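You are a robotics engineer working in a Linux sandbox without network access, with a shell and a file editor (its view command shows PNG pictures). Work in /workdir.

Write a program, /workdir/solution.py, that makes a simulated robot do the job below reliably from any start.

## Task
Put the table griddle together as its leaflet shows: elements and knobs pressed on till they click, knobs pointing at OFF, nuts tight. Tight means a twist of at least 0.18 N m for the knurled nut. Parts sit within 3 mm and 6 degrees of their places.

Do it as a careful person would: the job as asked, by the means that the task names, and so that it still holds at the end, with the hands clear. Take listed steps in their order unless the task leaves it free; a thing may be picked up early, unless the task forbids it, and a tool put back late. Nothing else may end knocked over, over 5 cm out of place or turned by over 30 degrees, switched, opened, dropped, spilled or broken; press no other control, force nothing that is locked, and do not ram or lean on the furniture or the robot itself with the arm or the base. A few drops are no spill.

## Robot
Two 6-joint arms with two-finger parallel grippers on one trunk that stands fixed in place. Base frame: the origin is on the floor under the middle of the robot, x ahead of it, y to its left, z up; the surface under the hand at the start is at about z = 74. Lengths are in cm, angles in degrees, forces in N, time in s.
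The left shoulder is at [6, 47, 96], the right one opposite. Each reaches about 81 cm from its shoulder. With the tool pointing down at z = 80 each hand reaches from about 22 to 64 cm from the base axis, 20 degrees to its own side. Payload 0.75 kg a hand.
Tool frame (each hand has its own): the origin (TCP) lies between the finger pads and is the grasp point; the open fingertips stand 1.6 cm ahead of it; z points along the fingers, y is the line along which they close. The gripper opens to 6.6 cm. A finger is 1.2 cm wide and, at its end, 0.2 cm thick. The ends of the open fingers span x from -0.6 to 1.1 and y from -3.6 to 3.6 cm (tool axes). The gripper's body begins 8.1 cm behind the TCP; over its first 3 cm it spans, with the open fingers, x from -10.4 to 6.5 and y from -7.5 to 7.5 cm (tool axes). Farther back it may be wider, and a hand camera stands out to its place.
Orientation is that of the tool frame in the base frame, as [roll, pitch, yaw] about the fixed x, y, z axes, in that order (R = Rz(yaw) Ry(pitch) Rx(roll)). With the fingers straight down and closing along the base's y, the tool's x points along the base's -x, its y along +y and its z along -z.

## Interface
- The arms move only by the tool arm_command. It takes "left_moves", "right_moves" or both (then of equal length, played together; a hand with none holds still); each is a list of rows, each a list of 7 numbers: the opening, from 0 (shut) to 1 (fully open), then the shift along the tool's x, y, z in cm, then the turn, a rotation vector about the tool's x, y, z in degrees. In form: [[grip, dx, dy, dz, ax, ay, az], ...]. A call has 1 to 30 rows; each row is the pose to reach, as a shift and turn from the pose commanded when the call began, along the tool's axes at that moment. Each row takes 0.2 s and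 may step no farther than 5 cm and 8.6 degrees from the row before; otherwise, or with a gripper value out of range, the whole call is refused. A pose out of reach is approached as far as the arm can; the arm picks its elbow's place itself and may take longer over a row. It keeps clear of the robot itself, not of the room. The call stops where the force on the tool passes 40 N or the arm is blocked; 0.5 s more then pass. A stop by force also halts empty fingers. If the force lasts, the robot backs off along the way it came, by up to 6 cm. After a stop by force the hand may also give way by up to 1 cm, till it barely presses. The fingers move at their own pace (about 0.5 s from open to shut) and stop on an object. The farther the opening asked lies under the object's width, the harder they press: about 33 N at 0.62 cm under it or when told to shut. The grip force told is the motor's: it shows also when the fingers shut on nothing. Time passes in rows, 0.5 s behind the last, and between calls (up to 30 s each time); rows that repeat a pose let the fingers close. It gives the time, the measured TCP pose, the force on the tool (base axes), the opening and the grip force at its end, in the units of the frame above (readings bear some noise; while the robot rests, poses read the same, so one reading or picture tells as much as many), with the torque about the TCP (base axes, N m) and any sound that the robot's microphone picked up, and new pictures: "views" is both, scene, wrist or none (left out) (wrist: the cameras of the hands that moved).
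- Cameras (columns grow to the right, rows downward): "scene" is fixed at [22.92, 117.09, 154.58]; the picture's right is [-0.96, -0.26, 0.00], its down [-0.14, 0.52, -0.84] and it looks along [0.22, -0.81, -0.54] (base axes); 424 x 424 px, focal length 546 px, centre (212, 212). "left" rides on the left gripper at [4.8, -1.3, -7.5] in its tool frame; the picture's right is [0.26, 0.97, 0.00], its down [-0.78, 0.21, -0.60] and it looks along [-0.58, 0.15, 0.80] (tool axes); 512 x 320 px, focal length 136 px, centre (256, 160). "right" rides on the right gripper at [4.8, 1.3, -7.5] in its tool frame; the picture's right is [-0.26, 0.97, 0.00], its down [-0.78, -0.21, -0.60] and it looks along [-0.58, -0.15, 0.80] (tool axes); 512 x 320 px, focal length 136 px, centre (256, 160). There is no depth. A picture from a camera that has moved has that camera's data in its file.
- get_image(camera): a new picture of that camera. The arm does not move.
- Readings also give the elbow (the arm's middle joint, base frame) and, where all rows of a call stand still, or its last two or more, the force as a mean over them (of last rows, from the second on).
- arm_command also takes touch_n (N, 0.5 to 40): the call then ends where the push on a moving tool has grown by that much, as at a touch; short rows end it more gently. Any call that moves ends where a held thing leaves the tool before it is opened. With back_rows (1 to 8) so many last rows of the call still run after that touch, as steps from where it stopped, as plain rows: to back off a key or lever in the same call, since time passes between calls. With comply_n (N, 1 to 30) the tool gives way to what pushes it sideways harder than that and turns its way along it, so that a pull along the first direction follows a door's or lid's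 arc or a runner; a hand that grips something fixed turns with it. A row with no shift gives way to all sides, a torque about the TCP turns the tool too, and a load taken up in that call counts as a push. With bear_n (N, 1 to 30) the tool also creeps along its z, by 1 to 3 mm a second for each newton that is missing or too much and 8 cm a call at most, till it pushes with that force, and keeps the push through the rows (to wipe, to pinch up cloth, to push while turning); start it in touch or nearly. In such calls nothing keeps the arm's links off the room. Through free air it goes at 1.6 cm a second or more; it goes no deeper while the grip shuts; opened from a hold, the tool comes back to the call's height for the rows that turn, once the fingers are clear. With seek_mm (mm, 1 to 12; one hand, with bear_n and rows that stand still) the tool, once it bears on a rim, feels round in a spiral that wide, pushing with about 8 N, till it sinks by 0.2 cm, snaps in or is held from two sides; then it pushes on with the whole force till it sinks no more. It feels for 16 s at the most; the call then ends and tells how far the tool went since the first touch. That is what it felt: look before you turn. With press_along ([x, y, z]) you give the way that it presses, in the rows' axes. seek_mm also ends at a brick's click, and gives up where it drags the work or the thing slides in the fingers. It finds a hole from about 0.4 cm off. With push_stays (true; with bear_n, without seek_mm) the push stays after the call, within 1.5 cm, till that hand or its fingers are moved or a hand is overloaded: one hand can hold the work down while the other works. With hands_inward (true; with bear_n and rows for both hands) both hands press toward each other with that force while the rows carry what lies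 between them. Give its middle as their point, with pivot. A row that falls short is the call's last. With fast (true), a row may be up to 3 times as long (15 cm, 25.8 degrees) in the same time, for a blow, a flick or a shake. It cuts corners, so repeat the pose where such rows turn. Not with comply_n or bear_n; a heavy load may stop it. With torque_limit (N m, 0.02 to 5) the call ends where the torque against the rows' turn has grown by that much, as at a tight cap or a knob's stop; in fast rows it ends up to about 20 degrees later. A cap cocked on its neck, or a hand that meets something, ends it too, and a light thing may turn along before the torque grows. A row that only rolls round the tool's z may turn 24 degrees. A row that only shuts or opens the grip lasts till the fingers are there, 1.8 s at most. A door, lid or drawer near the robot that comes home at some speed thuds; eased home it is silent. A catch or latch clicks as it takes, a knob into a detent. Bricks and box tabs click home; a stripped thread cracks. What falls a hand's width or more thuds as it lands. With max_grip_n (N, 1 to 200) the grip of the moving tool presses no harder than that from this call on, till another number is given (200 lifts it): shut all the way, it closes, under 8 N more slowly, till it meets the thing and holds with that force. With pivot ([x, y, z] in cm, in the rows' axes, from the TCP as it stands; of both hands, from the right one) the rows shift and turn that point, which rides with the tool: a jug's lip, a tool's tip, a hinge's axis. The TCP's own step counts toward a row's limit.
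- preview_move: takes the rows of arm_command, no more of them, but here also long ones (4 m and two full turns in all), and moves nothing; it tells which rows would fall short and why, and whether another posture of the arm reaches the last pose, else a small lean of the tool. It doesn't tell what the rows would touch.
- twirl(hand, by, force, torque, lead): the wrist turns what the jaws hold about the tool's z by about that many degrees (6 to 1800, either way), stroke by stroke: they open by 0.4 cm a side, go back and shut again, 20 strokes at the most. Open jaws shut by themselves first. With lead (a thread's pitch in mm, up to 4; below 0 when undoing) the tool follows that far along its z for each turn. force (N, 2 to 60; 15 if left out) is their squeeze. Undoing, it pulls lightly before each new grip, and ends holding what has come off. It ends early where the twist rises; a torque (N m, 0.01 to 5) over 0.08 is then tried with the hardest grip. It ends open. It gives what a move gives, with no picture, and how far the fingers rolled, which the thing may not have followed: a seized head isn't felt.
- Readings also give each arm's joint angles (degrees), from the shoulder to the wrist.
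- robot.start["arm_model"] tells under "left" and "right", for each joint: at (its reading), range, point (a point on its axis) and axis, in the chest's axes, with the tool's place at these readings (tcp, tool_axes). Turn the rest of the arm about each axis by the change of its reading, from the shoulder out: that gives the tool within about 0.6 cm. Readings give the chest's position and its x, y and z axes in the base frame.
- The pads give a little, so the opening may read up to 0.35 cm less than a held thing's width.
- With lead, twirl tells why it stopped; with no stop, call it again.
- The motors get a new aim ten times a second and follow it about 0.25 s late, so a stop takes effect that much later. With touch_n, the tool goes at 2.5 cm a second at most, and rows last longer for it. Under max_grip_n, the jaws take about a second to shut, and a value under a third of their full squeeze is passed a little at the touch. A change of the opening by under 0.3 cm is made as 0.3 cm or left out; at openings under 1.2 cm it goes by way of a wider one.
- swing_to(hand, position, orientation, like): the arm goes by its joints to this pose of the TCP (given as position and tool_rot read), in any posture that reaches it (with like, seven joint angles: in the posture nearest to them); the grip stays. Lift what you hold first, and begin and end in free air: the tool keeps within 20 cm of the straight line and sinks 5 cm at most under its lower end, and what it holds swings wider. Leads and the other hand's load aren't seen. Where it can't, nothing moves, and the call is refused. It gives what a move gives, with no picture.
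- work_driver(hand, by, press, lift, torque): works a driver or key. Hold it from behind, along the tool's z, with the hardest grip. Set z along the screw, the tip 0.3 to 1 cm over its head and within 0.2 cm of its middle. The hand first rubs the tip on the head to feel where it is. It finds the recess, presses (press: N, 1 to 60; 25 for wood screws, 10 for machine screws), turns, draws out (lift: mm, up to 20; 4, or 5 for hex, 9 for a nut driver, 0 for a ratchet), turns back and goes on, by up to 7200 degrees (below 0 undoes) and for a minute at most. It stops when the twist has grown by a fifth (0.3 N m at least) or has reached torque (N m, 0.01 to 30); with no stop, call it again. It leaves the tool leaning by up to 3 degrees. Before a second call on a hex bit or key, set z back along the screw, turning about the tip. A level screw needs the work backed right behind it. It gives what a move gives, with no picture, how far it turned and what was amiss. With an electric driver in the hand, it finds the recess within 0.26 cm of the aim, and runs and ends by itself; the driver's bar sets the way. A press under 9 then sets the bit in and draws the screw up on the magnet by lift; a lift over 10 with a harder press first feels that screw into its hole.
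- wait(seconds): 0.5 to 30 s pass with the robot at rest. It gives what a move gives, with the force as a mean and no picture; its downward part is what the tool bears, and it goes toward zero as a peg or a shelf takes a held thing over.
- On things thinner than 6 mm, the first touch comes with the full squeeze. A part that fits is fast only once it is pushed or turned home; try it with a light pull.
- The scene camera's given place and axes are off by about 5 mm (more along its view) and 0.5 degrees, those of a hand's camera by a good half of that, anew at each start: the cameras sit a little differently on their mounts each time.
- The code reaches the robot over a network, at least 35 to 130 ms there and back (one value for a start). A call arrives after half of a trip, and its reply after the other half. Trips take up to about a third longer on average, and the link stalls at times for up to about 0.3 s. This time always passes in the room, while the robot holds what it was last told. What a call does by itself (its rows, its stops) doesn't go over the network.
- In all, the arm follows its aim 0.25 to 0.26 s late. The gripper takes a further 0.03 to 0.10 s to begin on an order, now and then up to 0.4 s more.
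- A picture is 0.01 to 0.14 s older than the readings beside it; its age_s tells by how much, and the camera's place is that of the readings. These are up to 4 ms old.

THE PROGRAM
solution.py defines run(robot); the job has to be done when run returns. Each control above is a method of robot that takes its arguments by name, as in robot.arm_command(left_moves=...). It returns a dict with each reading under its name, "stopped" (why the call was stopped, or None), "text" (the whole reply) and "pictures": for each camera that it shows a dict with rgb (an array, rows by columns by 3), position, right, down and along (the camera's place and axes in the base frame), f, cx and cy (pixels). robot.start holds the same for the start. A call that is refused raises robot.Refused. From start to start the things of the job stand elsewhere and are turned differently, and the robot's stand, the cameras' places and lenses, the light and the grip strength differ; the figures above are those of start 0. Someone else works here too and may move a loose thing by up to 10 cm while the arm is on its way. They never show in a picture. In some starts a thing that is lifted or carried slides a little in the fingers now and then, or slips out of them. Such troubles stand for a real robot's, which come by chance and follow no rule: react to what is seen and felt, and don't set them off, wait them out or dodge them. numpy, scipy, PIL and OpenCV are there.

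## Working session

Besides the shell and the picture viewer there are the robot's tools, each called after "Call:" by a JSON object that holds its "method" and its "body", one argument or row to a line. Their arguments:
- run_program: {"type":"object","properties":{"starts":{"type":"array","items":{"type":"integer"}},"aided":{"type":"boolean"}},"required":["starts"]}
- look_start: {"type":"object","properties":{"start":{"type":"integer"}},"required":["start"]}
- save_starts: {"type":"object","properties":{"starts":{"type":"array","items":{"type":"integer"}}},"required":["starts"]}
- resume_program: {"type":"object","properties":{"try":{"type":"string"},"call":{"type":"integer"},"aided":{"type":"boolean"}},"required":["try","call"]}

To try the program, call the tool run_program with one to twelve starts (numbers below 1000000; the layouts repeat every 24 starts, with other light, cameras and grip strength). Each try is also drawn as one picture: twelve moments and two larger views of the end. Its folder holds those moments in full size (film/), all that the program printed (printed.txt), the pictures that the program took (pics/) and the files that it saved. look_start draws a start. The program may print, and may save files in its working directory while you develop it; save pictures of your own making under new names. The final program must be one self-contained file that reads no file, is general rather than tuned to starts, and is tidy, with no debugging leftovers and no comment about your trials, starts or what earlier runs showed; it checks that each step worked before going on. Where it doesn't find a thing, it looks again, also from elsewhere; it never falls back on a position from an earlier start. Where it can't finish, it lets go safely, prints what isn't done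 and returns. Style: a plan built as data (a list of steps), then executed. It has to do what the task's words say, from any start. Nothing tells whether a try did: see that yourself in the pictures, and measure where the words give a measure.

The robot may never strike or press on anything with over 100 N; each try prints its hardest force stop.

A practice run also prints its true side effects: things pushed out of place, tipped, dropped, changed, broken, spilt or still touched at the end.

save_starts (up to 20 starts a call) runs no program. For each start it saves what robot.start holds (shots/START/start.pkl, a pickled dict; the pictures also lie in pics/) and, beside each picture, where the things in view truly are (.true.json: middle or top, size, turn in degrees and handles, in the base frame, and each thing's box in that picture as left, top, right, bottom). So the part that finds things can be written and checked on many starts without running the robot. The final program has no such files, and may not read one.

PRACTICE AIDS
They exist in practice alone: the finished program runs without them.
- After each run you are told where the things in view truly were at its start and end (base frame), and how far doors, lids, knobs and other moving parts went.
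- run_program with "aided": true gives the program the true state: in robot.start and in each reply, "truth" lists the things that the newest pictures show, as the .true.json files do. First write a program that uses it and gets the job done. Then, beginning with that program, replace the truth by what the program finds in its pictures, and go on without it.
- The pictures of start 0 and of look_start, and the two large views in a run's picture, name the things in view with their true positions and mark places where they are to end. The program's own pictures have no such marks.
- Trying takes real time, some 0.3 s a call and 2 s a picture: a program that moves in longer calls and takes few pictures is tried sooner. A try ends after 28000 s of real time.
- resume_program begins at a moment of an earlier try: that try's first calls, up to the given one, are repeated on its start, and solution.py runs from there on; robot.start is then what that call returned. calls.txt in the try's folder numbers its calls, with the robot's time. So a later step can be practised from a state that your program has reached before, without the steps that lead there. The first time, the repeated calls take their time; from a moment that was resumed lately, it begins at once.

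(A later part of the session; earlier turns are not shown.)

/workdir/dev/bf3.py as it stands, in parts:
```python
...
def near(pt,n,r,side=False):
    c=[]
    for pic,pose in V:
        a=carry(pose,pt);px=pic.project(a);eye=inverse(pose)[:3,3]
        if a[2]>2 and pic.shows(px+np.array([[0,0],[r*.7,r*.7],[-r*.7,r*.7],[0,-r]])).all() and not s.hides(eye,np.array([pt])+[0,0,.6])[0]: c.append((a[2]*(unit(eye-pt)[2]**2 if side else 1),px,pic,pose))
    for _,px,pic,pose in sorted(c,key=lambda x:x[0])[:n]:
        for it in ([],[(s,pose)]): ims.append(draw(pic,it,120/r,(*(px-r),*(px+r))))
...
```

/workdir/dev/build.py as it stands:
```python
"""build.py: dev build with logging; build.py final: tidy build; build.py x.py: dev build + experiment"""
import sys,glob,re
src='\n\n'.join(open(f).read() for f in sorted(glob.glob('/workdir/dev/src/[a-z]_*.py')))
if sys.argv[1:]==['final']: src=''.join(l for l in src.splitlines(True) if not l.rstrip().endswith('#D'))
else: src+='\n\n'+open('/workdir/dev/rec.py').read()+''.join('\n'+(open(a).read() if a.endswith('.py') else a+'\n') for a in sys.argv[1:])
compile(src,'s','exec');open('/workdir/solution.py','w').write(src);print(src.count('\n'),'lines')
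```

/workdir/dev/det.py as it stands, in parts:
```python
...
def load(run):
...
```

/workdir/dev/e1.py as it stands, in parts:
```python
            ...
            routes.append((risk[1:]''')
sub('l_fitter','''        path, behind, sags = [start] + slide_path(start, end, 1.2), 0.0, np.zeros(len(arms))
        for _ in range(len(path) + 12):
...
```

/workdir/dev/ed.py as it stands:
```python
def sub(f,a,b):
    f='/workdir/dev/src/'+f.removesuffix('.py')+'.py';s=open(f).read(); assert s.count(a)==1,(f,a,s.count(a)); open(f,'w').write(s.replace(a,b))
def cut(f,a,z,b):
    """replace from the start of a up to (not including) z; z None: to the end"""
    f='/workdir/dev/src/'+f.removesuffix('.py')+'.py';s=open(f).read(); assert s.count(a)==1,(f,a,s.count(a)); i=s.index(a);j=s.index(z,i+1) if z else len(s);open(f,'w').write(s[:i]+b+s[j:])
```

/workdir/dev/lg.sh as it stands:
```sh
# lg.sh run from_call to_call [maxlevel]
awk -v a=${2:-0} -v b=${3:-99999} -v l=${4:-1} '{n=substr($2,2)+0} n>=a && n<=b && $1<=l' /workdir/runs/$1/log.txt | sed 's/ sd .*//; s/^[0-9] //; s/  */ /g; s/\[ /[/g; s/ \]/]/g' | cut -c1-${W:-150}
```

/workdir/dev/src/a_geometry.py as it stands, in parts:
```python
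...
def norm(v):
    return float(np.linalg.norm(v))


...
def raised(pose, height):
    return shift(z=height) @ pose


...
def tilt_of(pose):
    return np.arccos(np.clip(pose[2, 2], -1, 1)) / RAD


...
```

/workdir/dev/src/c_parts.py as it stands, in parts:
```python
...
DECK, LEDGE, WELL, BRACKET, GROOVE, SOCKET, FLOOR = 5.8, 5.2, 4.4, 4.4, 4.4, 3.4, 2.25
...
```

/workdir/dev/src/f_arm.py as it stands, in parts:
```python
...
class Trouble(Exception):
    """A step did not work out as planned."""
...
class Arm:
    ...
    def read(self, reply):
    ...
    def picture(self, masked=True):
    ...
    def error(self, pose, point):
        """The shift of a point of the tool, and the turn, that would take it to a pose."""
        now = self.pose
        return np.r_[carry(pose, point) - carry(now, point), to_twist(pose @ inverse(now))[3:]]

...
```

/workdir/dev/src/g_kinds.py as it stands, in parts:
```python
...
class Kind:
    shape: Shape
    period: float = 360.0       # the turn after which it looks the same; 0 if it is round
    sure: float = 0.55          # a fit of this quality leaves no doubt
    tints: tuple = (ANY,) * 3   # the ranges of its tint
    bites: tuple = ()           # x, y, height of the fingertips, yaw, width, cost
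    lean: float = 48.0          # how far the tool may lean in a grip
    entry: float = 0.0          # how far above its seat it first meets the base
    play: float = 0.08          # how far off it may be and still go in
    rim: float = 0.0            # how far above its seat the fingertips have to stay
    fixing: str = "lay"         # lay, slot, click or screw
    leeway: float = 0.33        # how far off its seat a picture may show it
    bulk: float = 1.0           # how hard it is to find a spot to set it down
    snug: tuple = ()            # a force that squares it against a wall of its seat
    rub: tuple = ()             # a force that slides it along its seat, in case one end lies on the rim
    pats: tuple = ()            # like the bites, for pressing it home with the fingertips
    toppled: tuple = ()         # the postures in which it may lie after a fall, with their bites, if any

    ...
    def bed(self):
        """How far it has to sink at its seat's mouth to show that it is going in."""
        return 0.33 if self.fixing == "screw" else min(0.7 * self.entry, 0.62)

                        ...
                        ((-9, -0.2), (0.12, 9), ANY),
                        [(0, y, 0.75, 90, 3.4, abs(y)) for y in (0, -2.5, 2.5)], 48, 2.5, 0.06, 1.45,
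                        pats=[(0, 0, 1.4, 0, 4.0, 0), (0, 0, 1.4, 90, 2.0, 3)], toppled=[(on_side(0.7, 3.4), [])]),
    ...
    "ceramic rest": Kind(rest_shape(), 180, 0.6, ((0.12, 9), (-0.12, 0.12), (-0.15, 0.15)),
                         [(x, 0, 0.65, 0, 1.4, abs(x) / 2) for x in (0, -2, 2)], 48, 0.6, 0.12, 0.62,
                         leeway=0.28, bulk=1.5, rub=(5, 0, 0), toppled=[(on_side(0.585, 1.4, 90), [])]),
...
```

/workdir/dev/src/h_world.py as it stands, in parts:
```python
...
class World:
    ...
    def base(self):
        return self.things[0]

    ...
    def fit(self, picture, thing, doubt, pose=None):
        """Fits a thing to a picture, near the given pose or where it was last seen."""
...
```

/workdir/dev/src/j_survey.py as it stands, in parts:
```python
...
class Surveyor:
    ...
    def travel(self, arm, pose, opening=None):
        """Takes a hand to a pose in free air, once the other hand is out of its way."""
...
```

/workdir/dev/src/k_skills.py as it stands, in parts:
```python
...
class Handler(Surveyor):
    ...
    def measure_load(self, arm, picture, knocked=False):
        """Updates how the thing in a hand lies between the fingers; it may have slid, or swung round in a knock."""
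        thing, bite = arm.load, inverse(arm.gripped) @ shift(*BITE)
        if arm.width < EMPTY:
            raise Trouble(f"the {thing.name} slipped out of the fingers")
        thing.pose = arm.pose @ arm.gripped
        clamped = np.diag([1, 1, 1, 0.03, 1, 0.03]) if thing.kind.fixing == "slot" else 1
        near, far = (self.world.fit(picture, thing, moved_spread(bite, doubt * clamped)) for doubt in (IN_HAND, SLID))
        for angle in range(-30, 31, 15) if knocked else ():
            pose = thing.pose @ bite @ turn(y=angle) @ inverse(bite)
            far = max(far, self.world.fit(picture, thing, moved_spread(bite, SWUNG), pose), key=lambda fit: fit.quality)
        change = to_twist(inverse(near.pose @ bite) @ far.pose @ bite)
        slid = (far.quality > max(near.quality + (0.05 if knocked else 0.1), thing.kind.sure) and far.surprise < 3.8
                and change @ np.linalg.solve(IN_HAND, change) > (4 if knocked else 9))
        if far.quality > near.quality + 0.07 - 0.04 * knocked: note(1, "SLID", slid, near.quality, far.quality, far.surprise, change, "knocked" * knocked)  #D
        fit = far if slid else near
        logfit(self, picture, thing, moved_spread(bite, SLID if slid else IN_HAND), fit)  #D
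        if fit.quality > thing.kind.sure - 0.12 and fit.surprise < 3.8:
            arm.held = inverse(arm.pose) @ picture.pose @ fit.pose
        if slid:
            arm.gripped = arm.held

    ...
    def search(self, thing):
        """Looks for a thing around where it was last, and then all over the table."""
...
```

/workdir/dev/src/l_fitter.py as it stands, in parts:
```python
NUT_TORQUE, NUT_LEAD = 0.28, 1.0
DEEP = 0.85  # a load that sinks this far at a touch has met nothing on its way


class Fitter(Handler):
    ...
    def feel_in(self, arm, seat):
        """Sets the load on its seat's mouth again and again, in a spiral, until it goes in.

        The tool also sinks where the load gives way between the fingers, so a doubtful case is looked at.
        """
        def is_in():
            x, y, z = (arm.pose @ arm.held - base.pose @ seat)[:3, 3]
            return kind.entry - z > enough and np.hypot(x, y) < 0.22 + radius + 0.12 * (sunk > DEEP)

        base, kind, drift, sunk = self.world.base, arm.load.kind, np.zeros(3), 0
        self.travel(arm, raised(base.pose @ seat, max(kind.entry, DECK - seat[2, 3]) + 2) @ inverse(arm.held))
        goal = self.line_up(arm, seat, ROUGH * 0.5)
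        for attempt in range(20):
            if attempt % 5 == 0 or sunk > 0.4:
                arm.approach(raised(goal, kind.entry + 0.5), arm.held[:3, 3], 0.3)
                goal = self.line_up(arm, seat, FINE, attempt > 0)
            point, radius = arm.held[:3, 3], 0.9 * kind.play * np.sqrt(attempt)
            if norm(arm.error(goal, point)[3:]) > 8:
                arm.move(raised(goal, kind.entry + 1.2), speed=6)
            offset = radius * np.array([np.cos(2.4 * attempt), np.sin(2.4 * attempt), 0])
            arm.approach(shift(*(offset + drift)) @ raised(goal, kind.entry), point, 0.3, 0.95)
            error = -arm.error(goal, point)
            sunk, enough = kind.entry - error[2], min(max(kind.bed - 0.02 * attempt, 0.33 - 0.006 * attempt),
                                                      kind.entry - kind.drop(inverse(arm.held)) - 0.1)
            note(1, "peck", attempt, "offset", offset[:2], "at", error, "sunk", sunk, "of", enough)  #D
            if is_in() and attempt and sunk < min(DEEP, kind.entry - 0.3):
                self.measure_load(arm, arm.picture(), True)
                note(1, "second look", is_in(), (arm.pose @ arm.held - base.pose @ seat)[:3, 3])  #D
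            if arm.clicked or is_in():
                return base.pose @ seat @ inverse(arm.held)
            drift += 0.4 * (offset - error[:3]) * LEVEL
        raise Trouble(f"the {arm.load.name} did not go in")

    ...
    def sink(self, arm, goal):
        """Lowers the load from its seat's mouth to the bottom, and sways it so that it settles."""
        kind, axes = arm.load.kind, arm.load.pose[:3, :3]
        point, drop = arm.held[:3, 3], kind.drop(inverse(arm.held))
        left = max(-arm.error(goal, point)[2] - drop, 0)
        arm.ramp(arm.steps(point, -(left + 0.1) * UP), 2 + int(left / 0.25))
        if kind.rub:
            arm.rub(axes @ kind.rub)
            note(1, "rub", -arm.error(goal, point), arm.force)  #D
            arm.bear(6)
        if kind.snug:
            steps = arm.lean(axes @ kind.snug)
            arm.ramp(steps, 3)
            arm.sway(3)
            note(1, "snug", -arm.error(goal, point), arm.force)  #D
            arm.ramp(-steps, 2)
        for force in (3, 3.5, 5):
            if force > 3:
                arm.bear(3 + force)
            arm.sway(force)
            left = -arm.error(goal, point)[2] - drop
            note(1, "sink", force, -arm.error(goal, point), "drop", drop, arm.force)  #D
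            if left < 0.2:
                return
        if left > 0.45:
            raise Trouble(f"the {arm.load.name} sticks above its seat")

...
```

```bash
cd /workdir/dev; cat pk.py; cat t12.py; grep -n "WELL" src/*.py; for r in 040_start94 040_start95; do grep -A40 "pick grease cup" ../runs/$r/log.txt | grep "pick\|peck\|sink\|CHECK gre\|TROU\|measure grease" | sed 's/ sd .*//; s/  */ /g' | cut -c1-150 | head -24; done
```

```text
import glob,re,sys,collections
import numpy as np
want=sys.argv[1]
for f in sorted(glob.glob('/workdir/runs/0[34]*/log.txt')):
    if int(f.split('/')[-2][:3])<int(sys.argv[2]): continue
    name=None;pecks=[];sinks=[]
    for l in open(f):
        m=re.search(r'\] pick ([a-z ]+) (left|right).*lean (\S+).*opening (\S+)',l)
        if m: name=m[1];pecks=[];sinks=[];lean=m[3];op=m[4]
        m=re.search(r'peck (\d+) offset \[(.*?)\] at \[(.*?)\] sunk (\S+)',l)
        if m:
            at=np.array(m[3].split(),float);pecks.append('%.2f/%.2f'%(float(m[4]),np.hypot(*at[:2])))
        m=re.search(r'sink \S+ \[(.*?)\]',l)
        if m:
            at=np.array(m[1].split(),float);sinks.append('%.2f/%.2f'%(at[2],np.hypot(*at[:2])))
        if name and want in name and pecks and ('TROUBLE' in l or '== step' in l):
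            if len(sys.argv)<4 or len(pecks)>1 or 'TROUBLE' in l: print(f.split('/')[-2],lean,op,' '.join(pecks[-7:]).replace('0.','.'),len(pecks),'|',' '.join(sinks),'BAD' if 'TROUBLE' in l else '')
            pecks=[]
"""re-run measure_load offline: t12.py kind run..."""
from lib import *
import re,sys,types
import lib;lib.LOGLEVEL=-1
want=sys.argv[1]
for run in sys.argv[2:]:
    L=calls(run);F,_,n0=restore(f'/workdir/runs/{run}/state_1.pkl');W=F.world
    log=open(f'/workdir/runs/{run}/log.txt').read().split('\n');seqs=[];cur=None
    for l in log:
        m=re.match(r'\d \[(\d+) ',l)
        if not m: continue
        n=int(m[1]);p=re.search(r'\] pick ([a-z ]+) (left|right)',l)
        if p: name=p[1]
        if '] gripped' in l and want in name: cur=[];seqs.append((name,cur));kn=False
        if '] peck' in l: kn=True
        if cur is not None and f'measure {name} ' in l: cur.append((n,kn))
        if re.search(r'\] (landed|sink|TROUBLE|press|spin|CHECK|rub|snug)',l): cur=None
    if os.environ.get('K'): seqs=[(a,s) for a,s in seqs if any(k for n,k in s)]
    P=pics(run,F,[n for _,s in seqs for n,k in s])
    for name,s in seqs:
        arm=None;out=[]
        for n,kn in s:
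            b=[k for nm,k,r in L if nm=='data:fit' and k['n']==n and k['name']==name and 'q' in k][0]
            p=P[n];p.pose=b['cam'];mount=b['mount'][b['hand']=='right']
            if arm is None: g0=mount@b['expected'];arm=types.SimpleNamespace(gripped=g0,held=g0,width=1,load=Thing(name,None,posture=None));view=np.degrees(np.arccos(unit(inverse(b['expected'])[:3,3]-(0,0,2))[2]))
            arm.pose=p.pose@inverse(mount);W.things=[Thing(x,y,posture=None) for x,y in b['others']]
            got=[];lib.logfit=lambda s,p,t,d,f:got.append(f);g=arm.gripped
            F.measure_load(arm,p,kn);bite=inverse(g0)@shift(*BITE);tw=lambda h:to_twist(inverse(g0@bite)@h@bite)
            out.append('%d%s q%.2f(%.2f) %.0f(%.0f)%s'%(n,'k'*kn,got[0].quality,b['q'],tw(arm.held)[4],tw(mount@b['pose'])[4],'*'*(g is not arm.gripped)));p.forget()
        if out: print(run[:3],run[9:],name[:4],'view %.0f |'%view,' | '.join(out).replace('0.','.'))
src/c_parts.py:6:DECK, LEDGE, WELL, BRACKET, GROOVE, SOCKET, FLOOR = 5.8, 5.2, 4.4, 4.4, 4.4, 3.4, 2.25
src/c_parts.py:21:    shape.rect(7.31, 12.67, -8.845, -5.245, WELL, weight=0.5)
src/c_parts.py:22:    for solid in ((-14.1, 14.1, -9.85, 9.85, 1.6, FLOOR), (-14.1, 14.1, -9.85, -4.255, 1.6, WELL),
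src/g_kinds.py:117:                       [(0, 0, 1.75, 0, 3.4, 0.7), (0, 0, 1.75, 90, 5.2, 0)], 42, DECK - WELL,
src/m_plan.py:18:        + [Seat("long guard", shift(0, 9.105, GROOVE)), Seat("grease cup", shift(9.99, -7.045, WELL))]
0 [74 96s] pick grease cup right [ 33.24 -14.62 74. ] lean 6.0 skew None opening 6.5 [ 49.76 29.76 106.87 2.82 35.57 -20.27]
2 [77 133s] measure grease cup q 0.82 share 1.0 surprise 1.03 [ 0.03 0.1 -0.2 0.09 -0.06 0.13]
2 [79 136s] measure grease cup q 0.8 share 1.0 surprise 1.41 [-0.01 0.03 -0.15 0.2 -0.1 0.06]
2 [83 143s] measure grease cup q 0.81 share 0.8 surprise 0.63 [ 0.02 -0.04 -0. -0.05 0.01 -0.22]
2 [85 149s] measure grease cup q 0.8 share 0.8 surprise 0.57 [ 0.02 -0.04 -0.01 -0.18 0.06 -0.18]
2 [101 164s] measure grease cup q 0.8 share 1.0 surprise 0.97 [ 0.04 0.01 -0.21 0.08 -0.33 0.12]
0 [101 164s] pick pin block left [29.75 -6.99 74. ] lean 12.0 skew None opening 4.06 [-65.48 54.58 59.74 -2.69 53.91 29.78]
0 [756 1426s] pick grease cup right [ 61.43 -40.61 74. ] lean 6.0 skew None opening 6.5 [ 8.55 51.7 63.2 -4.84 58.54 44.02]
2 [758 1430s] measure grease cup q 0.8 share 1.0 surprise 1.43 [ 0.02 -0.02 -0.28 0.03 -0.07 0.19]
2 [760 1432s] measure grease cup q 0.78 share 1.0 surprise 1.87 [-0.05 0. -0.22 0.05 -0.14 -0. ]
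2 [765 1442s] measure grease cup q 0.79 share 0.8 surprise 0.65 [ 0.03 0.01 -0.01 -0.06 -0.33 0.1 ]
2 [767 1449s] measure grease cup q 0.71 share 0.79 surprise 0.51 [ 0.03 -0. 0.01 -0.26 -0.18 0.21]
2 [769 1452s] measure grease cup q 0.71 share 0.79 surprise 0.62 [ 0.03 -0.01 0. -0.45 -0.04 0.28]
1 [770 1455s] peck 0 offset [0. 0.] at [ 0.26 -0.04 0.45 -0.2 -0.15 0.15] sunk 0.95 of 0.62
1 [771 1459s] peck 1 offset [-0.05 0.05] at [-0.02 0.2 1.24 0.33 -0.22 0.13] sunk 0.16 of 0.6
1 [772 1462s] peck 2 offset [ 0.01 -0.1 ] at [-0.04 -0.12 0.86 -0.05 0.1 -0.02] sunk 0.54 of 0.58
1 [773 1466s] peck 3 offset [0.08 0.1 ] at [ 0.05 0.08 0.83 -0.05 0.1 0.08] sunk 0.57 of 0.56
1 [775 1470s] sink 3 [ 0.54 0.2 0.1 0.07 -0.39 0.08] drop 0 [ 1.2 -0.9 16.9]
0 [780 1476s] CHECK grease cup seated 0.42 astray 0.49 share 0.78 [-0.04 0.28 0.28] [-5.98 -1.5 -0.29] False
0 [782 1479s] CHECK grease cup seated 0.38 astray 0.51 share 0.77 [-0.02 0.48 0.34] [-11.78 -3.28 -0.72] False
0 [784 1482s] CHECK grease cup seated 0.41 astray 0.51 share 1.0 [0. 0.6 0.41] [-13.09 -1.65 0.56] False
0 [786 1488s] CHECK grease cup seated 0.42 astray 0.47 share 1.0 [-0.01 0.62 0.46] [-12.94 -0.33 -0.44] False
0 [786 1488s] TROUBLE the grease cup does not sit right
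0 [792 1500s] pick grease cup right [ 32.15 -18.89 79. ] lean 24.0 skew None opening 6.5 [ 46.97 22.16 107.73 0.08 49.45 -149.3 ]
0 [71 88s] pick grease cup right [38.85 -4.44 74. ] lean 6.0 skew None opening 4.7 [54.25 49.11 68.38 -5.24 61.51 76.47]
2 [74 126s] measure grease cup q 0.76 share 1.0 surprise 1.09 [ 0.1 -0.14 -0.18 0.02 0.22 0.37]
2 [76 129s] measure grease cup q 0.76 share 1.0 surprise 1.28 [ 0. -0.04 -0.15 0.08 0.1 -0.02]
2 [81 139s] measure grease cup q 0.79 share 0.8 surprise 0.49 [-0.02 -0.02 0.01 -0.11 -0.17 0.18]
2 [83 146s] measure grease cup q 0.81 share 0.79 surprise 0.54 [-0.02 -0.02 0.01 -0.2 -0.25 0.11]
2 [94 158s] measure grease cup q 0.82 share 1.0 surprise 0.52 [-0.02 -0.05 -0.11 0.14 0.07 -0.31]
0 [94 158s] pick pin block left [30.84 -6.87 74. ] lean 12.0 skew None opening 4.06 [-63.04 55.75 57.89 -6.24 58.51 30.08]
0 [115 196s] pick knob right [28.38 0.06 74. ] lean 6.0 skew None opening 2.2 [ 67.16 47.53 72.87 -5.56 60.21 -87.94]
0 [781 1506s] pick grease cup right [ 60.25 -28.61 74. ] lean 6.0 skew None opening 6.5 [ 16.82 56.69 53.2 7.45 68.53 -73.67]
2 [783 1512s] measure grease cup q 0.82 share 1.0 surprise 0.74 [ 0.02 -0.04 -0.13 0.1 -0.07 -0.05]
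2 [785 1514s] measure grease cup q 0.81 share 1.0 surprise 0.99 [ 0.04 0.01 -0.1 0.14 -0.12 0.03]
2 [790 1525s] measure grease cup q 0.79 share 0.79 surprise 0.73 [ 0.02 0.07 0. 0.03 -0.05 -0.06]
2 [792 1531s] measure grease cup q 0.75 share 0.78 surprise 0.77 [ 0.01 0.05 -0. -0.37 -0.06 0.01]
2 [794 1534s] measure grease cup q 0.72 share 0.78 surprise 0.78 [-0. 0.04 0.02 -0.46 0.25 0.08]
1 [795 1537s] peck 0 offset [0. 0.] at [ 0.22 -0.06 0.94 -0.09 -0.16 0.28] sunk 0.46 of 0.62
1 [796 1541s] peck 1 offset [-0.05 0.05] at [-0.09 0.04 0.95 -0.05 0.15 0.18] sunk 0.45 of 0.6
1 [797 1544s] peck 2 offset [ 0.01 -0.1 ] at [-0.01 -0.1 0.88 -0.12 0.04 0.08] sunk 0.52 of 0.58
1 [798 1547s] peck 3 offset [0.08 0.1 ] at [ 0.21 0.27 1.34 0.32 -0.18 0.31] sunk 0.06 of 0.56
1 [799 1551s] peck 4 offset [-0.14 -0.03] at [-0.28 -0.12 0.88 -0.23 0.12 0.17] sunk 0.52 of 0.54
2 [801 1553s] measure grease cup q 0.54 share 0.79 surprise 4.31 [ 0.01 -0.33 0.06 -7.54 -0.14 0.49]
1 [802 1557s] peck 5 offset [ 0.14 -0.09] at [ 0.11 -0.06 0.83 -0.11 0.02 0.09] sunk 0.57 of 0.52
1 [804 1562s] sink 3 [ 0.55 0.01 0.15 0.02 -0.15 0.12] drop 0 [-1.1 -2.8 11.1]
0 [809 1567s] CHECK grease cup seated 0.39 astray 0.44 share 0.75 [0.04 0.21 0.47] [-10. 1.74 1.04] False
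0 [811 1570s] CHECK grease cup seated 0.33 astray 0.7 share 0.76 [0.09 0.49 0.38] [-19.64 -1.45 -0.29] False
```

```bash
cd /workdir/dev; cat > st2.py <<'EOF'
import glob,re,sys,collections
import numpy as np
rows=[]
for d in sorted(glob.glob('../runs/0[34][0-9]_start*')):
    if int(d[8:11])<int(sys.argv[1]): continue
    try: L=open(d+'/log.txt').read().splitlines()
    except: continue
    kind=None
    for i,l in enumerate(L):
        m=re.search(r'\] pick (.*?) (left|right) .*lean (\S+).*opening (\S+)',l)
        if m: kind=m[1];lean=m[3];op=m[4];pe=[]
        if kind!='grease cup': continue
        m=re.search(r'peck (\d+) offset \[(.*?)\] at \[(.*?)\] sunk (\S+)',l)
        if m: at=np.array(m[3].split(),float);off=np.array(m[2].split(),float);pe.append('%+.2f,%+.2f:%.2f'%(at[0],at[1],float(m[4])))
        if '] sink ' in l and '] sink' not in L[i+1]:
            v=np.array(re.search(r'sink \S+ \[(.*?)\]',l).group(1).split(),float)
            rows.append((op,d[8:11]+d[17:],lean,len(pe),v[:2],' '.join(pe[:4]).replace('0.','.')))
for r in sorted(rows,key=lambda r:r[:2]): print(*r)
for op in ('4.7','6.5'):
    print(op,np.median([r[4] for r in rows if r[0]==op],axis=0))
EOF
python st2.py 34
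```

```text
4.7 03710 24.0 2 [-0.13 -0.02] -.04,-.38:.09 -.20,+.00:.72
4.7 03881 12.0 14 [-0.13  0.26] -.01,+.16:.42 -.06,-.04:.43 +.15,-.17:.45 -.05,+.19:.51
4.7 04091 30.0 6 [-0.07 -0.1 ] -.17,-.19:.11 -.15,-.13:.11 -.00,-.29:.15 +.07,-.02:.09
4.7 043106 30.0 6 [-0.02 -0.16] -.01,-.34:.12 -.16,-.06:.06 -.09,-.21:.08 +.19,-.01:.07
4.7 046115 30.0 3 [-0.03 -0.19] -.12,-.37:.06 -.11,-.16:.07 -.12,-.06:.74
6.5 0369 6.0 1 [ 0.   -0.13] +.05,-.00:.98
6.5 03713 24.0 9 [0.69 0.03] +.17,+.21:.29 +.07,+.01:.35 +.21,-.04:.45 +.15,+.21:.21
6.5 03713 24.0 1 [-0.05 -0.09] -.07,-.05:1.01
6.5 0372 6.0 1 [ 0.  -0.1] -.03,-.11:1.04
6.5 0379 0.0 2 [-0.01 -0.02] +.17,-.14:.15 -.04,-.13:.93
6.5 03874 0.0 1 [-0.12 -0.07] -.17,-.03:1.04
6.5 03876 0.0 1 [ 0.01 -0.16] -.01,-.13:1.04
6.5 03877 0.0 1 [-0.03 -0.12] -.00,-.08:.98
6.5 03878 6.0 4 [-0.03 -0.17] +.02,+.07:.21 -.01,+.04:.21 +.14,-.14:.24 -.01,-.02:1.07
6.5 03879 6.0 1 [-0.09 -0.07] -.02,+.01:.90
6.5 03881 6.0 1 [-0.01 -0.09] -.01,-.08:1.03
6.5 03883 0.0 1 [ 0.08 -0.04] +.06,-.03:.92
6.5 03980 6.0 1 [-0.06 -0.09] -.07,-.11:1.02
6.5 03984 12.0 3 [-0.03 -0.13] +.08,+.04:.30 -.01,+.13:.23 -.06,-.13:.95
6.5 03985 6.0 1 [ 0.02 -0.09] +.06,-.10:.92
6.5 03987 0.0 1 [ 0.04 -0.08] -.05,-.10:.98
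6.5 03988 6.0 1 [ 0.02 -0.08] -.02,-.09:1.01
6.5 040100 12.0 1 [ 0.09 -0.13] +.01,-.11:1.03
6.5 04076 12.0 1 [ 0.03 -0.05] -.01,-.06:1.07
6.5 04092 6.0 2 [-0.35  0.04] +.03,-.07:.47 -.11,+.03:.63
6.5 04092 6.0 6 [ 0.07 -0.12] +.06,-.03:.48 +.14,+.18:.42 +.06,-.11:.45 +.05,+.07:.46
6.5 04093 12.0 1 [ 0.08 -0.02] +.13,+.04:.96
6.5 04094 6.0 4 [0.54 0.2 ] +.26,-.04:.95 -.02,+.20:.16 -.04,-.12:.54 +.05,+.08:.57
6.5 04094 24.0 1 [0.03 0.01] +.07,-.04:.91
6.5 04095 6.0 6 [0.55 0.01] +.22,-.06:.46 -.09,+.04:.45 -.01,-.10:.52 +.21,+.27:.06
6.5 04095 18.0 1 [-0.1   0.01] +.04,+.00:.86
6.5 04096 12.0 1 [ 0.1  -0.05] +.03,-.08:1.05
6.5 04097 18.0 17 [0.2  0.09] +.38,-.04:.23 +.02,+.03:.25 +.03,-.06:.25 +.06,+.06:.26
6.5 04098 0.0 1 [ 0.02 -0.09] +.04,-.12:1.01
6.5 04099 12.0 2 [0.09 0.02] +.27,-.10:.24 +.09,+.04:.66
6.5 043101 0.0 1 [-0.02 -0.09] -.03,-.07:1.10
6.5 043102 6.0 1 [-0.  -0.1] -.08,-.00:.98
6.5 043105 6.0 4 [0.05 0.04] +.21,-.10:.21 +.02,+.30:.17 +.16,-.14:.20 -.01,-.03:.87
6.5 043108 6.0 9 [-0.04 -0.03] +.10,+.16:.13 +.01,+.15:.18 -.07,-.17:.14 +.09,+.13:.15
6.5 043110 0.0 2 [ 0. -0.] +.14,-.17:.18 +.02,-.03:.82
6.5 043111 6.0 1 [-0.07 -0.02] -.08,-.08:.96
6.5 046113 6.0 2 [-0.02 -0.09] +.23,-.10:.16 -.05,-.12:1.05
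6.5 046114 18.0 14 [ 0.54 -0.08] +.12,-.14:.44 +.20,+.20:.26 +.11,-.14:.28 +.20,+.31:.28
6.5 046116 6.0 1 [-0.06 -0.07] -.06,-.06:1.06
6.5 046117 12.0 1 [ 0.09 -0.08] +.13,-.01:.88
6.5 046118 6.0 2 [ 0.   -0.06] +.08,-.07:.26 -.01,-.08:1.05
6.5 046119 6.0 1 [-0.02 -0.03] -.02,-.11:1.01
6.5 046120 6.0 1 [ 0.05 -0.08] -.03,-.10:.99
6.5 046121 18.0 1 [0.1  0.04] +.17,+.06:.68
6.5 046122 0.0 1 [-0.02 -0.09] -.02,-.07:1.09
6.5 046123 12.0 2 [0.06 0.1 ] +.18,-.01:.14 +.05,-.10:.81
6.5 046124 0.0 2 [-0.02  0.04] +.12,-.12:.28 -.04,+.01:1.01
4.7 [-0.07 -0.1 ]
6.5 [ 0.   -0.07]
```

```bash
cd /workdir/dev; cp -r src src_bak7; cat > e.py <<'EOF'
from ed import *
sub('g_kinds','''    rim: float = 0.0  ''','''    probe: float = 0.95         # how far beyond the first touch it is aimed, to feel whether it goes in
    rim: float = 0.0  ''')
sub('g_kinds','min(0.7 * self.entry, 0.62)','min(0.7 * self.entry, 0.65 * self.probe)')
sub('g_kinds','for y in (0, -2.5, 2.5)], 48, 2.5, 0.06, 1.45,','for y in (0, -2.5, 2.5)], 48, 2.5, 0.06, rim=1.45,')
sub('g_kinds','48, 0.6, 0.12, 0.62,','48, 0.6, 0.12, rim=0.62,')
sub('g_kinds','42, DECK - WELL,','42, DECK - WELL, probe=0.63,')
sub('l_fitter','''DEEP = 0.85  # a load that sinks this far at a touch has met nothing on its way
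''','')
sub('l_fitter','0.12 * (sunk > DEEP)','0.12 * (sunk > deep)')
sub('l_fitter','''np.zeros(3), 0
        self.travel(arm, raised(base.pose @ seat, max(''','''np.zeros(3), 0
        deep = 0.9 * kind.probe
        self.travel(arm, raised(base.pose @ seat, max(''')
sub('l_fitter','if attempt % 5 == 0 or sunk > 0.4:','if attempt % 5 == 0 or sunk > 0.42 * kind.probe:')
sub('l_fitter','point, 0.3, 0.95)','point, 0.3, kind.probe)')
sub('l_fitter','min(DEEP, kind.entry - 0.3)','min(deep, kind.entry - 0.3)')
sub('l_fitter','''            if left < 0.2:
                return
''','''            if norm(arm.error(goal, point)[:2]) > 0.3:
                self.measure_load(arm, arm.picture(), True)
                if tilt_of(arm.pose @ arm.held) > 8:
                    raise Trouble(f"the {arm.load.name} has tipped between the fingers")
            if left < 0.2:
                return
''')
sub('k_skills','''        slid = (far.quality > max(near.quality + (0.05 if knocked else 0.1), thing.kind.sure) and far.surprise < 3.8
''','''        limit = 6 if far.quality > near.quality + 0.2 else 3.8
        slid = (far.quality > max(near.quality + (0.05 if knocked else 0.1), thing.kind.sure) and far.surprise < limit
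''')
sub('k_skills','''thing.kind.sure - 0.12 and fit.surprise < 3.8:''','''thing.kind.sure - 0.12 and fit.surprise < limit:''')
EOF
python e.py; grep -n "DEEP" src/*.py; python build.py "RESUME='/workdir/runs/046_start114/state_19.pkl'" LAST=20; grep -n "^861\|^ *861" ../runs/046_start114/calls.txt | head -2; grep -n "def tilt_of" -A4 src/a_geometry.py
```

```text
3101 lines
861:861 1689.5 s get_image
86:def tilt_of(pose):
87-    return np.arccos(np.clip(pose[2, 2], -1, 1)) / RAD
88-
89-
90-def adjoint(pose):
```

Call:
{"method": "resume_program", "body": {
  "try": "046_start114",
  "call": 861
}}

```text
start 114: the program ran to its end; ended at 1785 s after 43 calls; force stops 0; side effects: tg pin block was pushed out of place; picture: runs/047_start114/film.png
truly, at the start (base frame, cm): griddle base middle [55.4, 1.0, 77.5], turned -91.0 degrees; long splash guard middle [45.4, -34.3, 77.7], turned 0.0 degrees; grease cup middle [39.4, 7.8, 75.4], turned -100.0 degrees; ceramic rest middle [68.1, -34.1, 74.6], turned -165.0 degrees; ribbed plate middle [39.4, 27.2, 75.3], turned -82.0 degrees; lock pin middle [28.8, 20.9, 75.5], turned -101.0 degrees; side handle middle [36.9, 38.3, 74.7], turned -83.0 degrees; short splash guard middle [37.7, -37.5, 77.7], turned 0.0 degrees; ceramic rest middle [67.0, -20.0, 74.6], turned -3.0 degrees; flat plate middle [54.8, 27.0, 75.3], turned -89.0 degrees; lock pin middle [37.6, -12.5, 75.5], turned 67.0 degrees; side handle middle [59.9, 38.4, 74.7], turned -89.0 degrees; short splash guard middle [53.1, -37.6, 77.7], turned 0.0 degrees; heating element middle [38.4, -23.1, 74.7], turned -83.0 degrees; knurled nut middle [69.7, 40.4, 74.6], turned -9.0 degrees; heating element middle [52.4, -24.2,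 74.7], turned -77.0 degrees
truly, at the end (base frame, cm): griddle base middle [38.6, -9.3, 77.5], turned -90.0 degrees; long splash guard middle [47.7, -9.3, 81.5], turned 90.0 degrees; grease cup middle [31.7, -19.3, 79.8], turned -89.0 degrees; ribbed plate middle [40.6, -3.0, 80.5], turned -90.0 degrees; lock pin middle [46.3, -15.5, 79.7], turned -82.0 degrees; side handle middle [40.6, 6.7, 79.1], turned -89.0 degrees; short splash guard middle [40.7, 4.1, 81.5], turned -179.0 degrees; ceramic rest middle [37.1, -15.6, 76.8], turned 90.0 degrees; flat plate middle [40.8, -15.7, 80.5], turned -89.0 degrees; lock pin middle [46.2, -3.0, 79.7], turned -64.0 degrees; side handle middle [40.7, -25.3, 79.1], turned -90.0 degrees; short splash guard middle [40.8, -22.7, 81.5], turned 0.0 degrees; heating element middle [40.1, -15.6, 78.1], turned -90.0 degrees; knurled nut middle [40.8, -25.3, 80.4], turned -107.0 degrees; heating element middle [40.0, -3.0, 78.1], turned -90.0 degrees; knurled nut middle [40.6, 6.7, 80.4], turned 40.0 degrees
```

```bash
cd /workdir/dev; W=150 sh lg.sh 047_start114 0 9999 3 | tail -42; python build.py final; python - <<'EOF'
L=open('/workdir/solution.py').read().split('\n')
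print(len(L),[(i+1,len(l)) for i,l in enumerate(L) if len(l)>120])
EOF
cat build.py; python -m pyflakes ../solution.py 2>&1 | head
```

```text
[878 1725s] peck 1 offset [-0.05 0.05] at [0.05 0.14 1.21 0.13 -0.2 0.32] sunk 0.19 of 0.39
[879 1728s] approach [-0.29 0.06 0.21 0.26 0.47 0.11] lag [0.04 -0.35 0.11 -0.61 0.46 0.29] F [-3.4 -2.5 15.]
[879 1728s] peck 2 offset [0.01 -0.1] at [0.2 -0.2 1.19 -0.26 -0.47 -0.11] sunk 0.21 of 0.37
[880 1731s] approach [-0.19 0.08 0.22 0.16 0.19 -0.13] lag [-0.05 -0.47 0.23 -0.04 0.36 -0.45] F [-3.3 -4.4 12.9]
[880 1731s] peck 3 offset [0.08 0.1] at [0.09 0.03 1.18 -0.16 -0.19 0.13] sunk 0.22 of 0.35
[881 1735s] approach [-0.21 0.04 0.24 0.07 0.36 0.05] lag [0.04 -0.42 0.27 -0.39 0.23 0.14] F [-2.4 -3.7 12.8]
[881 1735s] peck 4 offset [-0.14 -0.03] at [-0.12 -0.03 1.16 -0.07 -0.36 -0.05] sunk 0.24 of 0.33
[882 1737s] approach [0.02 0.09 0.03 0.15 -0.2 0.03] lag [0.03 0.19 0.2 0.33 0.2 -0.41] F [-0.7 0. 1.9]
[883 1737s] SLID False 0.53 0.56 1.34 [-0.14 0.02 0.08 0.07 6.79 -0.41] knocked
[883 1737s] measure grease cup q 0.53 share 0.77 surprise 2.11 [0.01 -0.14 -0.01 -3.38 0.33 -0.19]
[883 1737s] measure base q 0.75 share 0.22 surprise 0.56 [0.02 -0.02 0.02 -0.19 -0.07 0.02]
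[884 1741s] approach [-0.24 0.05 0.27 0.11 0.2 -0.37] lag [-0.14 -0.36 0.24 -0.18 0.14 -0.57] F [-1.3 -2.9 12.3]
[884 1741s] peck 5 offset [0.14 -0.09] at [0.18 -0.1 1.13 -0.11 -0.2 0.37] sunk 0.27 of 0.31
[885 1744s] approach [-0.12 0.11 0.15 0.01 -0.1 0.26] lag [-0.16 0.39 0.22 0.17 -0.09 -0.17] F [-1.6 -0.9 1.8]
[886 1744s] measure grease cup q 0.53 share 0.77 surprise 2.22 [-0. -0.15 -0. -3.44 0.57 -0.27]
[886 1744s] measure base q 0.74 share 0.23 surprise 0.45 [-0.02 0.03 -0.01 -0.14 -0. -0.08]
[887 1748s] approach [-0.14 -0.08 0.18 -0.14 0.23 0.09] lag [0.09 -0.41 0.17 0.06 0.24 -0.13] F [-2.7 -4.7 13.]
[887 1748s] peck 6 offset [-0.05 0.17] at [-0.11 0.29 1.22 0.14 -0.23 -0.09] sunk 0.18 of 0.29
[888 1751s] approach [-0.28 -0.05 0.19 -0.23 0.52 0.26] lag [0.03 -0.36 0.23 -0.47 0.09 0.46] F [-1.5 -1.7 9.7]
[888 1751s] peck 7 offset [-0.09 -0.17] at [0. -0.12 1.21 0.23 -0.52 -0.26] sunk 0.19 of 0.29
[889 1754s] approach [-0.11 -0.05 0.22 -0.15 0.16 -0.01] lag [0.06 -0.43 0.26 0.22 0.15 -0.38] F [-5. -2.8 13.5]
[889 1754s] peck 8 offset [0.19 0.07] at [0.08 0.1 1.18 0.15 -0.16 0.01] sunk 0.22 of 0.28
[890 1757s] approach [-0.24 -0.02 0.18 -0.04 0.5 0.23] lag [0.1 -0.36 0.19 -0.45 0.31 0.39] F [-1.9 -3.1 11.7]
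[890 1757s] peck 9 offset [-0.2 0.08] at [-0.13 0.07 1.22 0.04 -0.5 -0.23] sunk 0.18 of 0.28
[891 1760s] approach [-0.2 0.07 -0.06 -0.16 0.26 0.16] lag [-0.11 0.15 0.29 -0.22 -0.18 0.1] F [-0.2 0.5 1.5]
[892 1760s] measure grease cup q 0.51 share 0.76 surprise 2.69 [0.01 -0.17 0. -4.25 0.44 -0.58]
[892 1760s] measure base q 0.74 share 0.23 surprise 0.45 [-0.02 0.01 0.02 -0.15 0.03 0.05]
[893 1764s] approach [-0.14 0.08 0.23 0.01 0.13 0.18] lag [-0.04 -0.44 0.32 -0.03 0.22 -0.09] F [-4.9 -5.4 14.]
[893 1764s] peck 10 offset [0.1 -0.21] at [0.04 -0.32 1.17 -0.01 -0.13 -0.18] sunk 0.23 of 0.27
[894 1767s] approach [-0.11 -0.02 0.25 -0.07 0.11 0.14] lag [0.05 -0.39 0.25 0.15 0.19 -0.2] F [-4.9 -3.1 14.4]
[894 1767s] peck 11 offset [0.07 0.23] at [-0. 0.26 1.15 0.07 -0.11 -0.14] sunk 0.25 of 0.26
[895 1770s] approach [-0.17 -0.09 0.22 -0.07 0.48 0.15] lag [0.24 -0.32 0.21 -0.56 0.21 0.58] F [-3.6 -4.3 12.9]
[895 1770s] peck 12 offset [-0.22 -0.13] at [-0.2 -0.04 1.18 0.07 -0.48 -0.15] sunk 0.22 of 0.26
[896 1774s] approach [-0.12 0.02 0.26 0.1 0.25 -0.18] lag [0.1 -0.4 0.34 -0.16 0.15 -0.24] F [-4.7 -2.2 12.5]
[896 1774s] peck 13 offset [0.25 -0.06] at [0.21 -0.11 1.14 -0.1 -0.25 0.18] sunk 0.26 of 0.25
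[897 1774s] SLID True 0.53 0.6 1.41 [-0.08 0. -0.05 -0.98 4.53 -0.23] knocked
[897 1774s] measure grease cup q 0.6 share 0.56 surprise 1.41 [-0.03 -0.32 -0.04 -7.59 0.84 0.41]
[897 1774s] second look True [0.06 -0.08 1.09]
[899 1780s] sink 3 [0.07 0. -0.28 -0.08 3.53 0.81] drop 0 [-3.1 -3.3 10.1]
[904 1785s] measure base q 0.78 share 0.3 surprise 0.21 [0. -0.04 -0.02 -0.19 -0.08 -0.09]
[904 1785s] CHECK grease cup seated 0.74 astray 0.78 share 0.75 [-0.01 0.13 -0.26] [-0.44 -0.07 0.76] True
[904 1785s] == step 20 cpu 5.72
2957 lines
2958 [(2144, 121)]
"""build.py: dev build with logging; build.py final: tidy build; build.py x.py: dev build + experiment"""
import sys,glob,re
src='\n\n'.join(open(f).read() for f in sorted(glob.glob('/workdir/dev/src/[a-z]_*.py')))
if sys.argv[1:]==['final']: src=''.join(l for l in src.splitlines(True) if not l.rstrip().endswith('#D'))
else: src+='\n\n'+open('/workdir/dev/rec.py').read()+''.join('\n'+(open(a).read() if a.endswith('.py') else a+'\n') for a in sys.argv[1:])
compile(src,'s','exec');open('/workdir/solution.py','w').write(src);print(src.count('\n'),'lines')
python3.13: No module named pyflakes
```

```bash
cd /workdir/dev; python build.py; W=150 sh lg.sh 047_start114 861 877 3 | grep -v "approach"; cat show.py | head -40; C=170,20,290,140 S=4 N=2 python show.py 047_start114 870 874 883 883r
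```

```text
3097 lines
[861 0s] == step 19 cpu 1.61
[861 0s] choose 0.05 [(1.3, 'right')]
[861 0s] pick grease cup right [62.64 -27.22 74.] lean 18.0 skew None opening 6.5 [24.81 58.21 52.08 -19.81 64.22 71.04]
[863 1692s] measure grease cup q 0.76 share 1.0 surprise 0.99 [0.08 0. -0.19 0.07 -0.03 -0.04]
[865 1695s] measure grease cup q 0.75 share 1.0 surprise 0.97 [0.02 0.02 -0.11 0.06 -0.05 -0.12]
[868 1704s] gripped 5.08 of 5.2 [0.02 0.02 -0. 0.09 0.23 -0.04]
[870 1706s] measure grease cup q 0.71 share 0.78 surprise 0.65 [0.03 0.03 0.01 -0.05 -0.21 -0.16]
[872 1712s] measure grease cup q 0.63 share 0.78 surprise 0.61 [0.03 0.03 0.01 0.24 -0.08 -0.2]
[872 1712s] measure base q 0.76 share 0.23 surprise 0.67 [-0.07 0.02 0.01 -0.17 -0.06 -0.03]
[874 1715s] measure grease cup q 0.59 share 0.76 surprise 2.73 [-0.05 -0.17 -0.08 -3.33 0.92 0.73]
[874 1715s] measure base q 0.74 share 0.23 surprise 0.62 [0. -0.03 0. -0.22 0.06 0.17]
[875 1718s] peck 0 offset [0. 0.] at [0.14 0. 1.04 0.22 -0.02 -0.17] sunk 0.36 of 0.41
[877 1721s] measure grease cup q 0.59 share 0.77 surprise 0.75 [0.03 0.02 0.02 0.18 -0.06 -0.44]
[877 1721s] measure base q 0.74 share 0.23 surprise 0.51 [0.01 0. -0.01 -0.18 -0.05 -0.06]
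"""show.py run n1 n2 ... [run2 n...]: pictures with the fits made in them; env C=x0,y0,x1,y1 S=scale N=cols RAW=1"""
from lib import *
import sys
ims=[];lab=[]
crop=eval(os.environ.get('C','166,50,346,210'));sc=int(os.environ.get('S',3))
for a in sys.argv[1:]:
    if '_' in a: L=calls(a);P={r['n']:r for n,k,r in L if n=='get_image'};continue
    raw=a.endswith('r') or os.environ.get('RAW');n=int(a.rstrip('r'))
    n=min(P,key=lambda m:abs(m-n));pic=Picture(dec(list(P[n]['pictures'].values())[0]))
    fits={k['name']:k['pose'] for nm,k,r in L if nm=='data:fit' and k['n']==n}
    ims.append(draw(pic,[] if raw else [(KINDS[a].shape,b) for a,b in fits.items() if a!='base' or os.environ.get('B')],sc,crop));lab.append(n)
sheet(ims,int(os.environ.get('N',3)),labels=lab)
```

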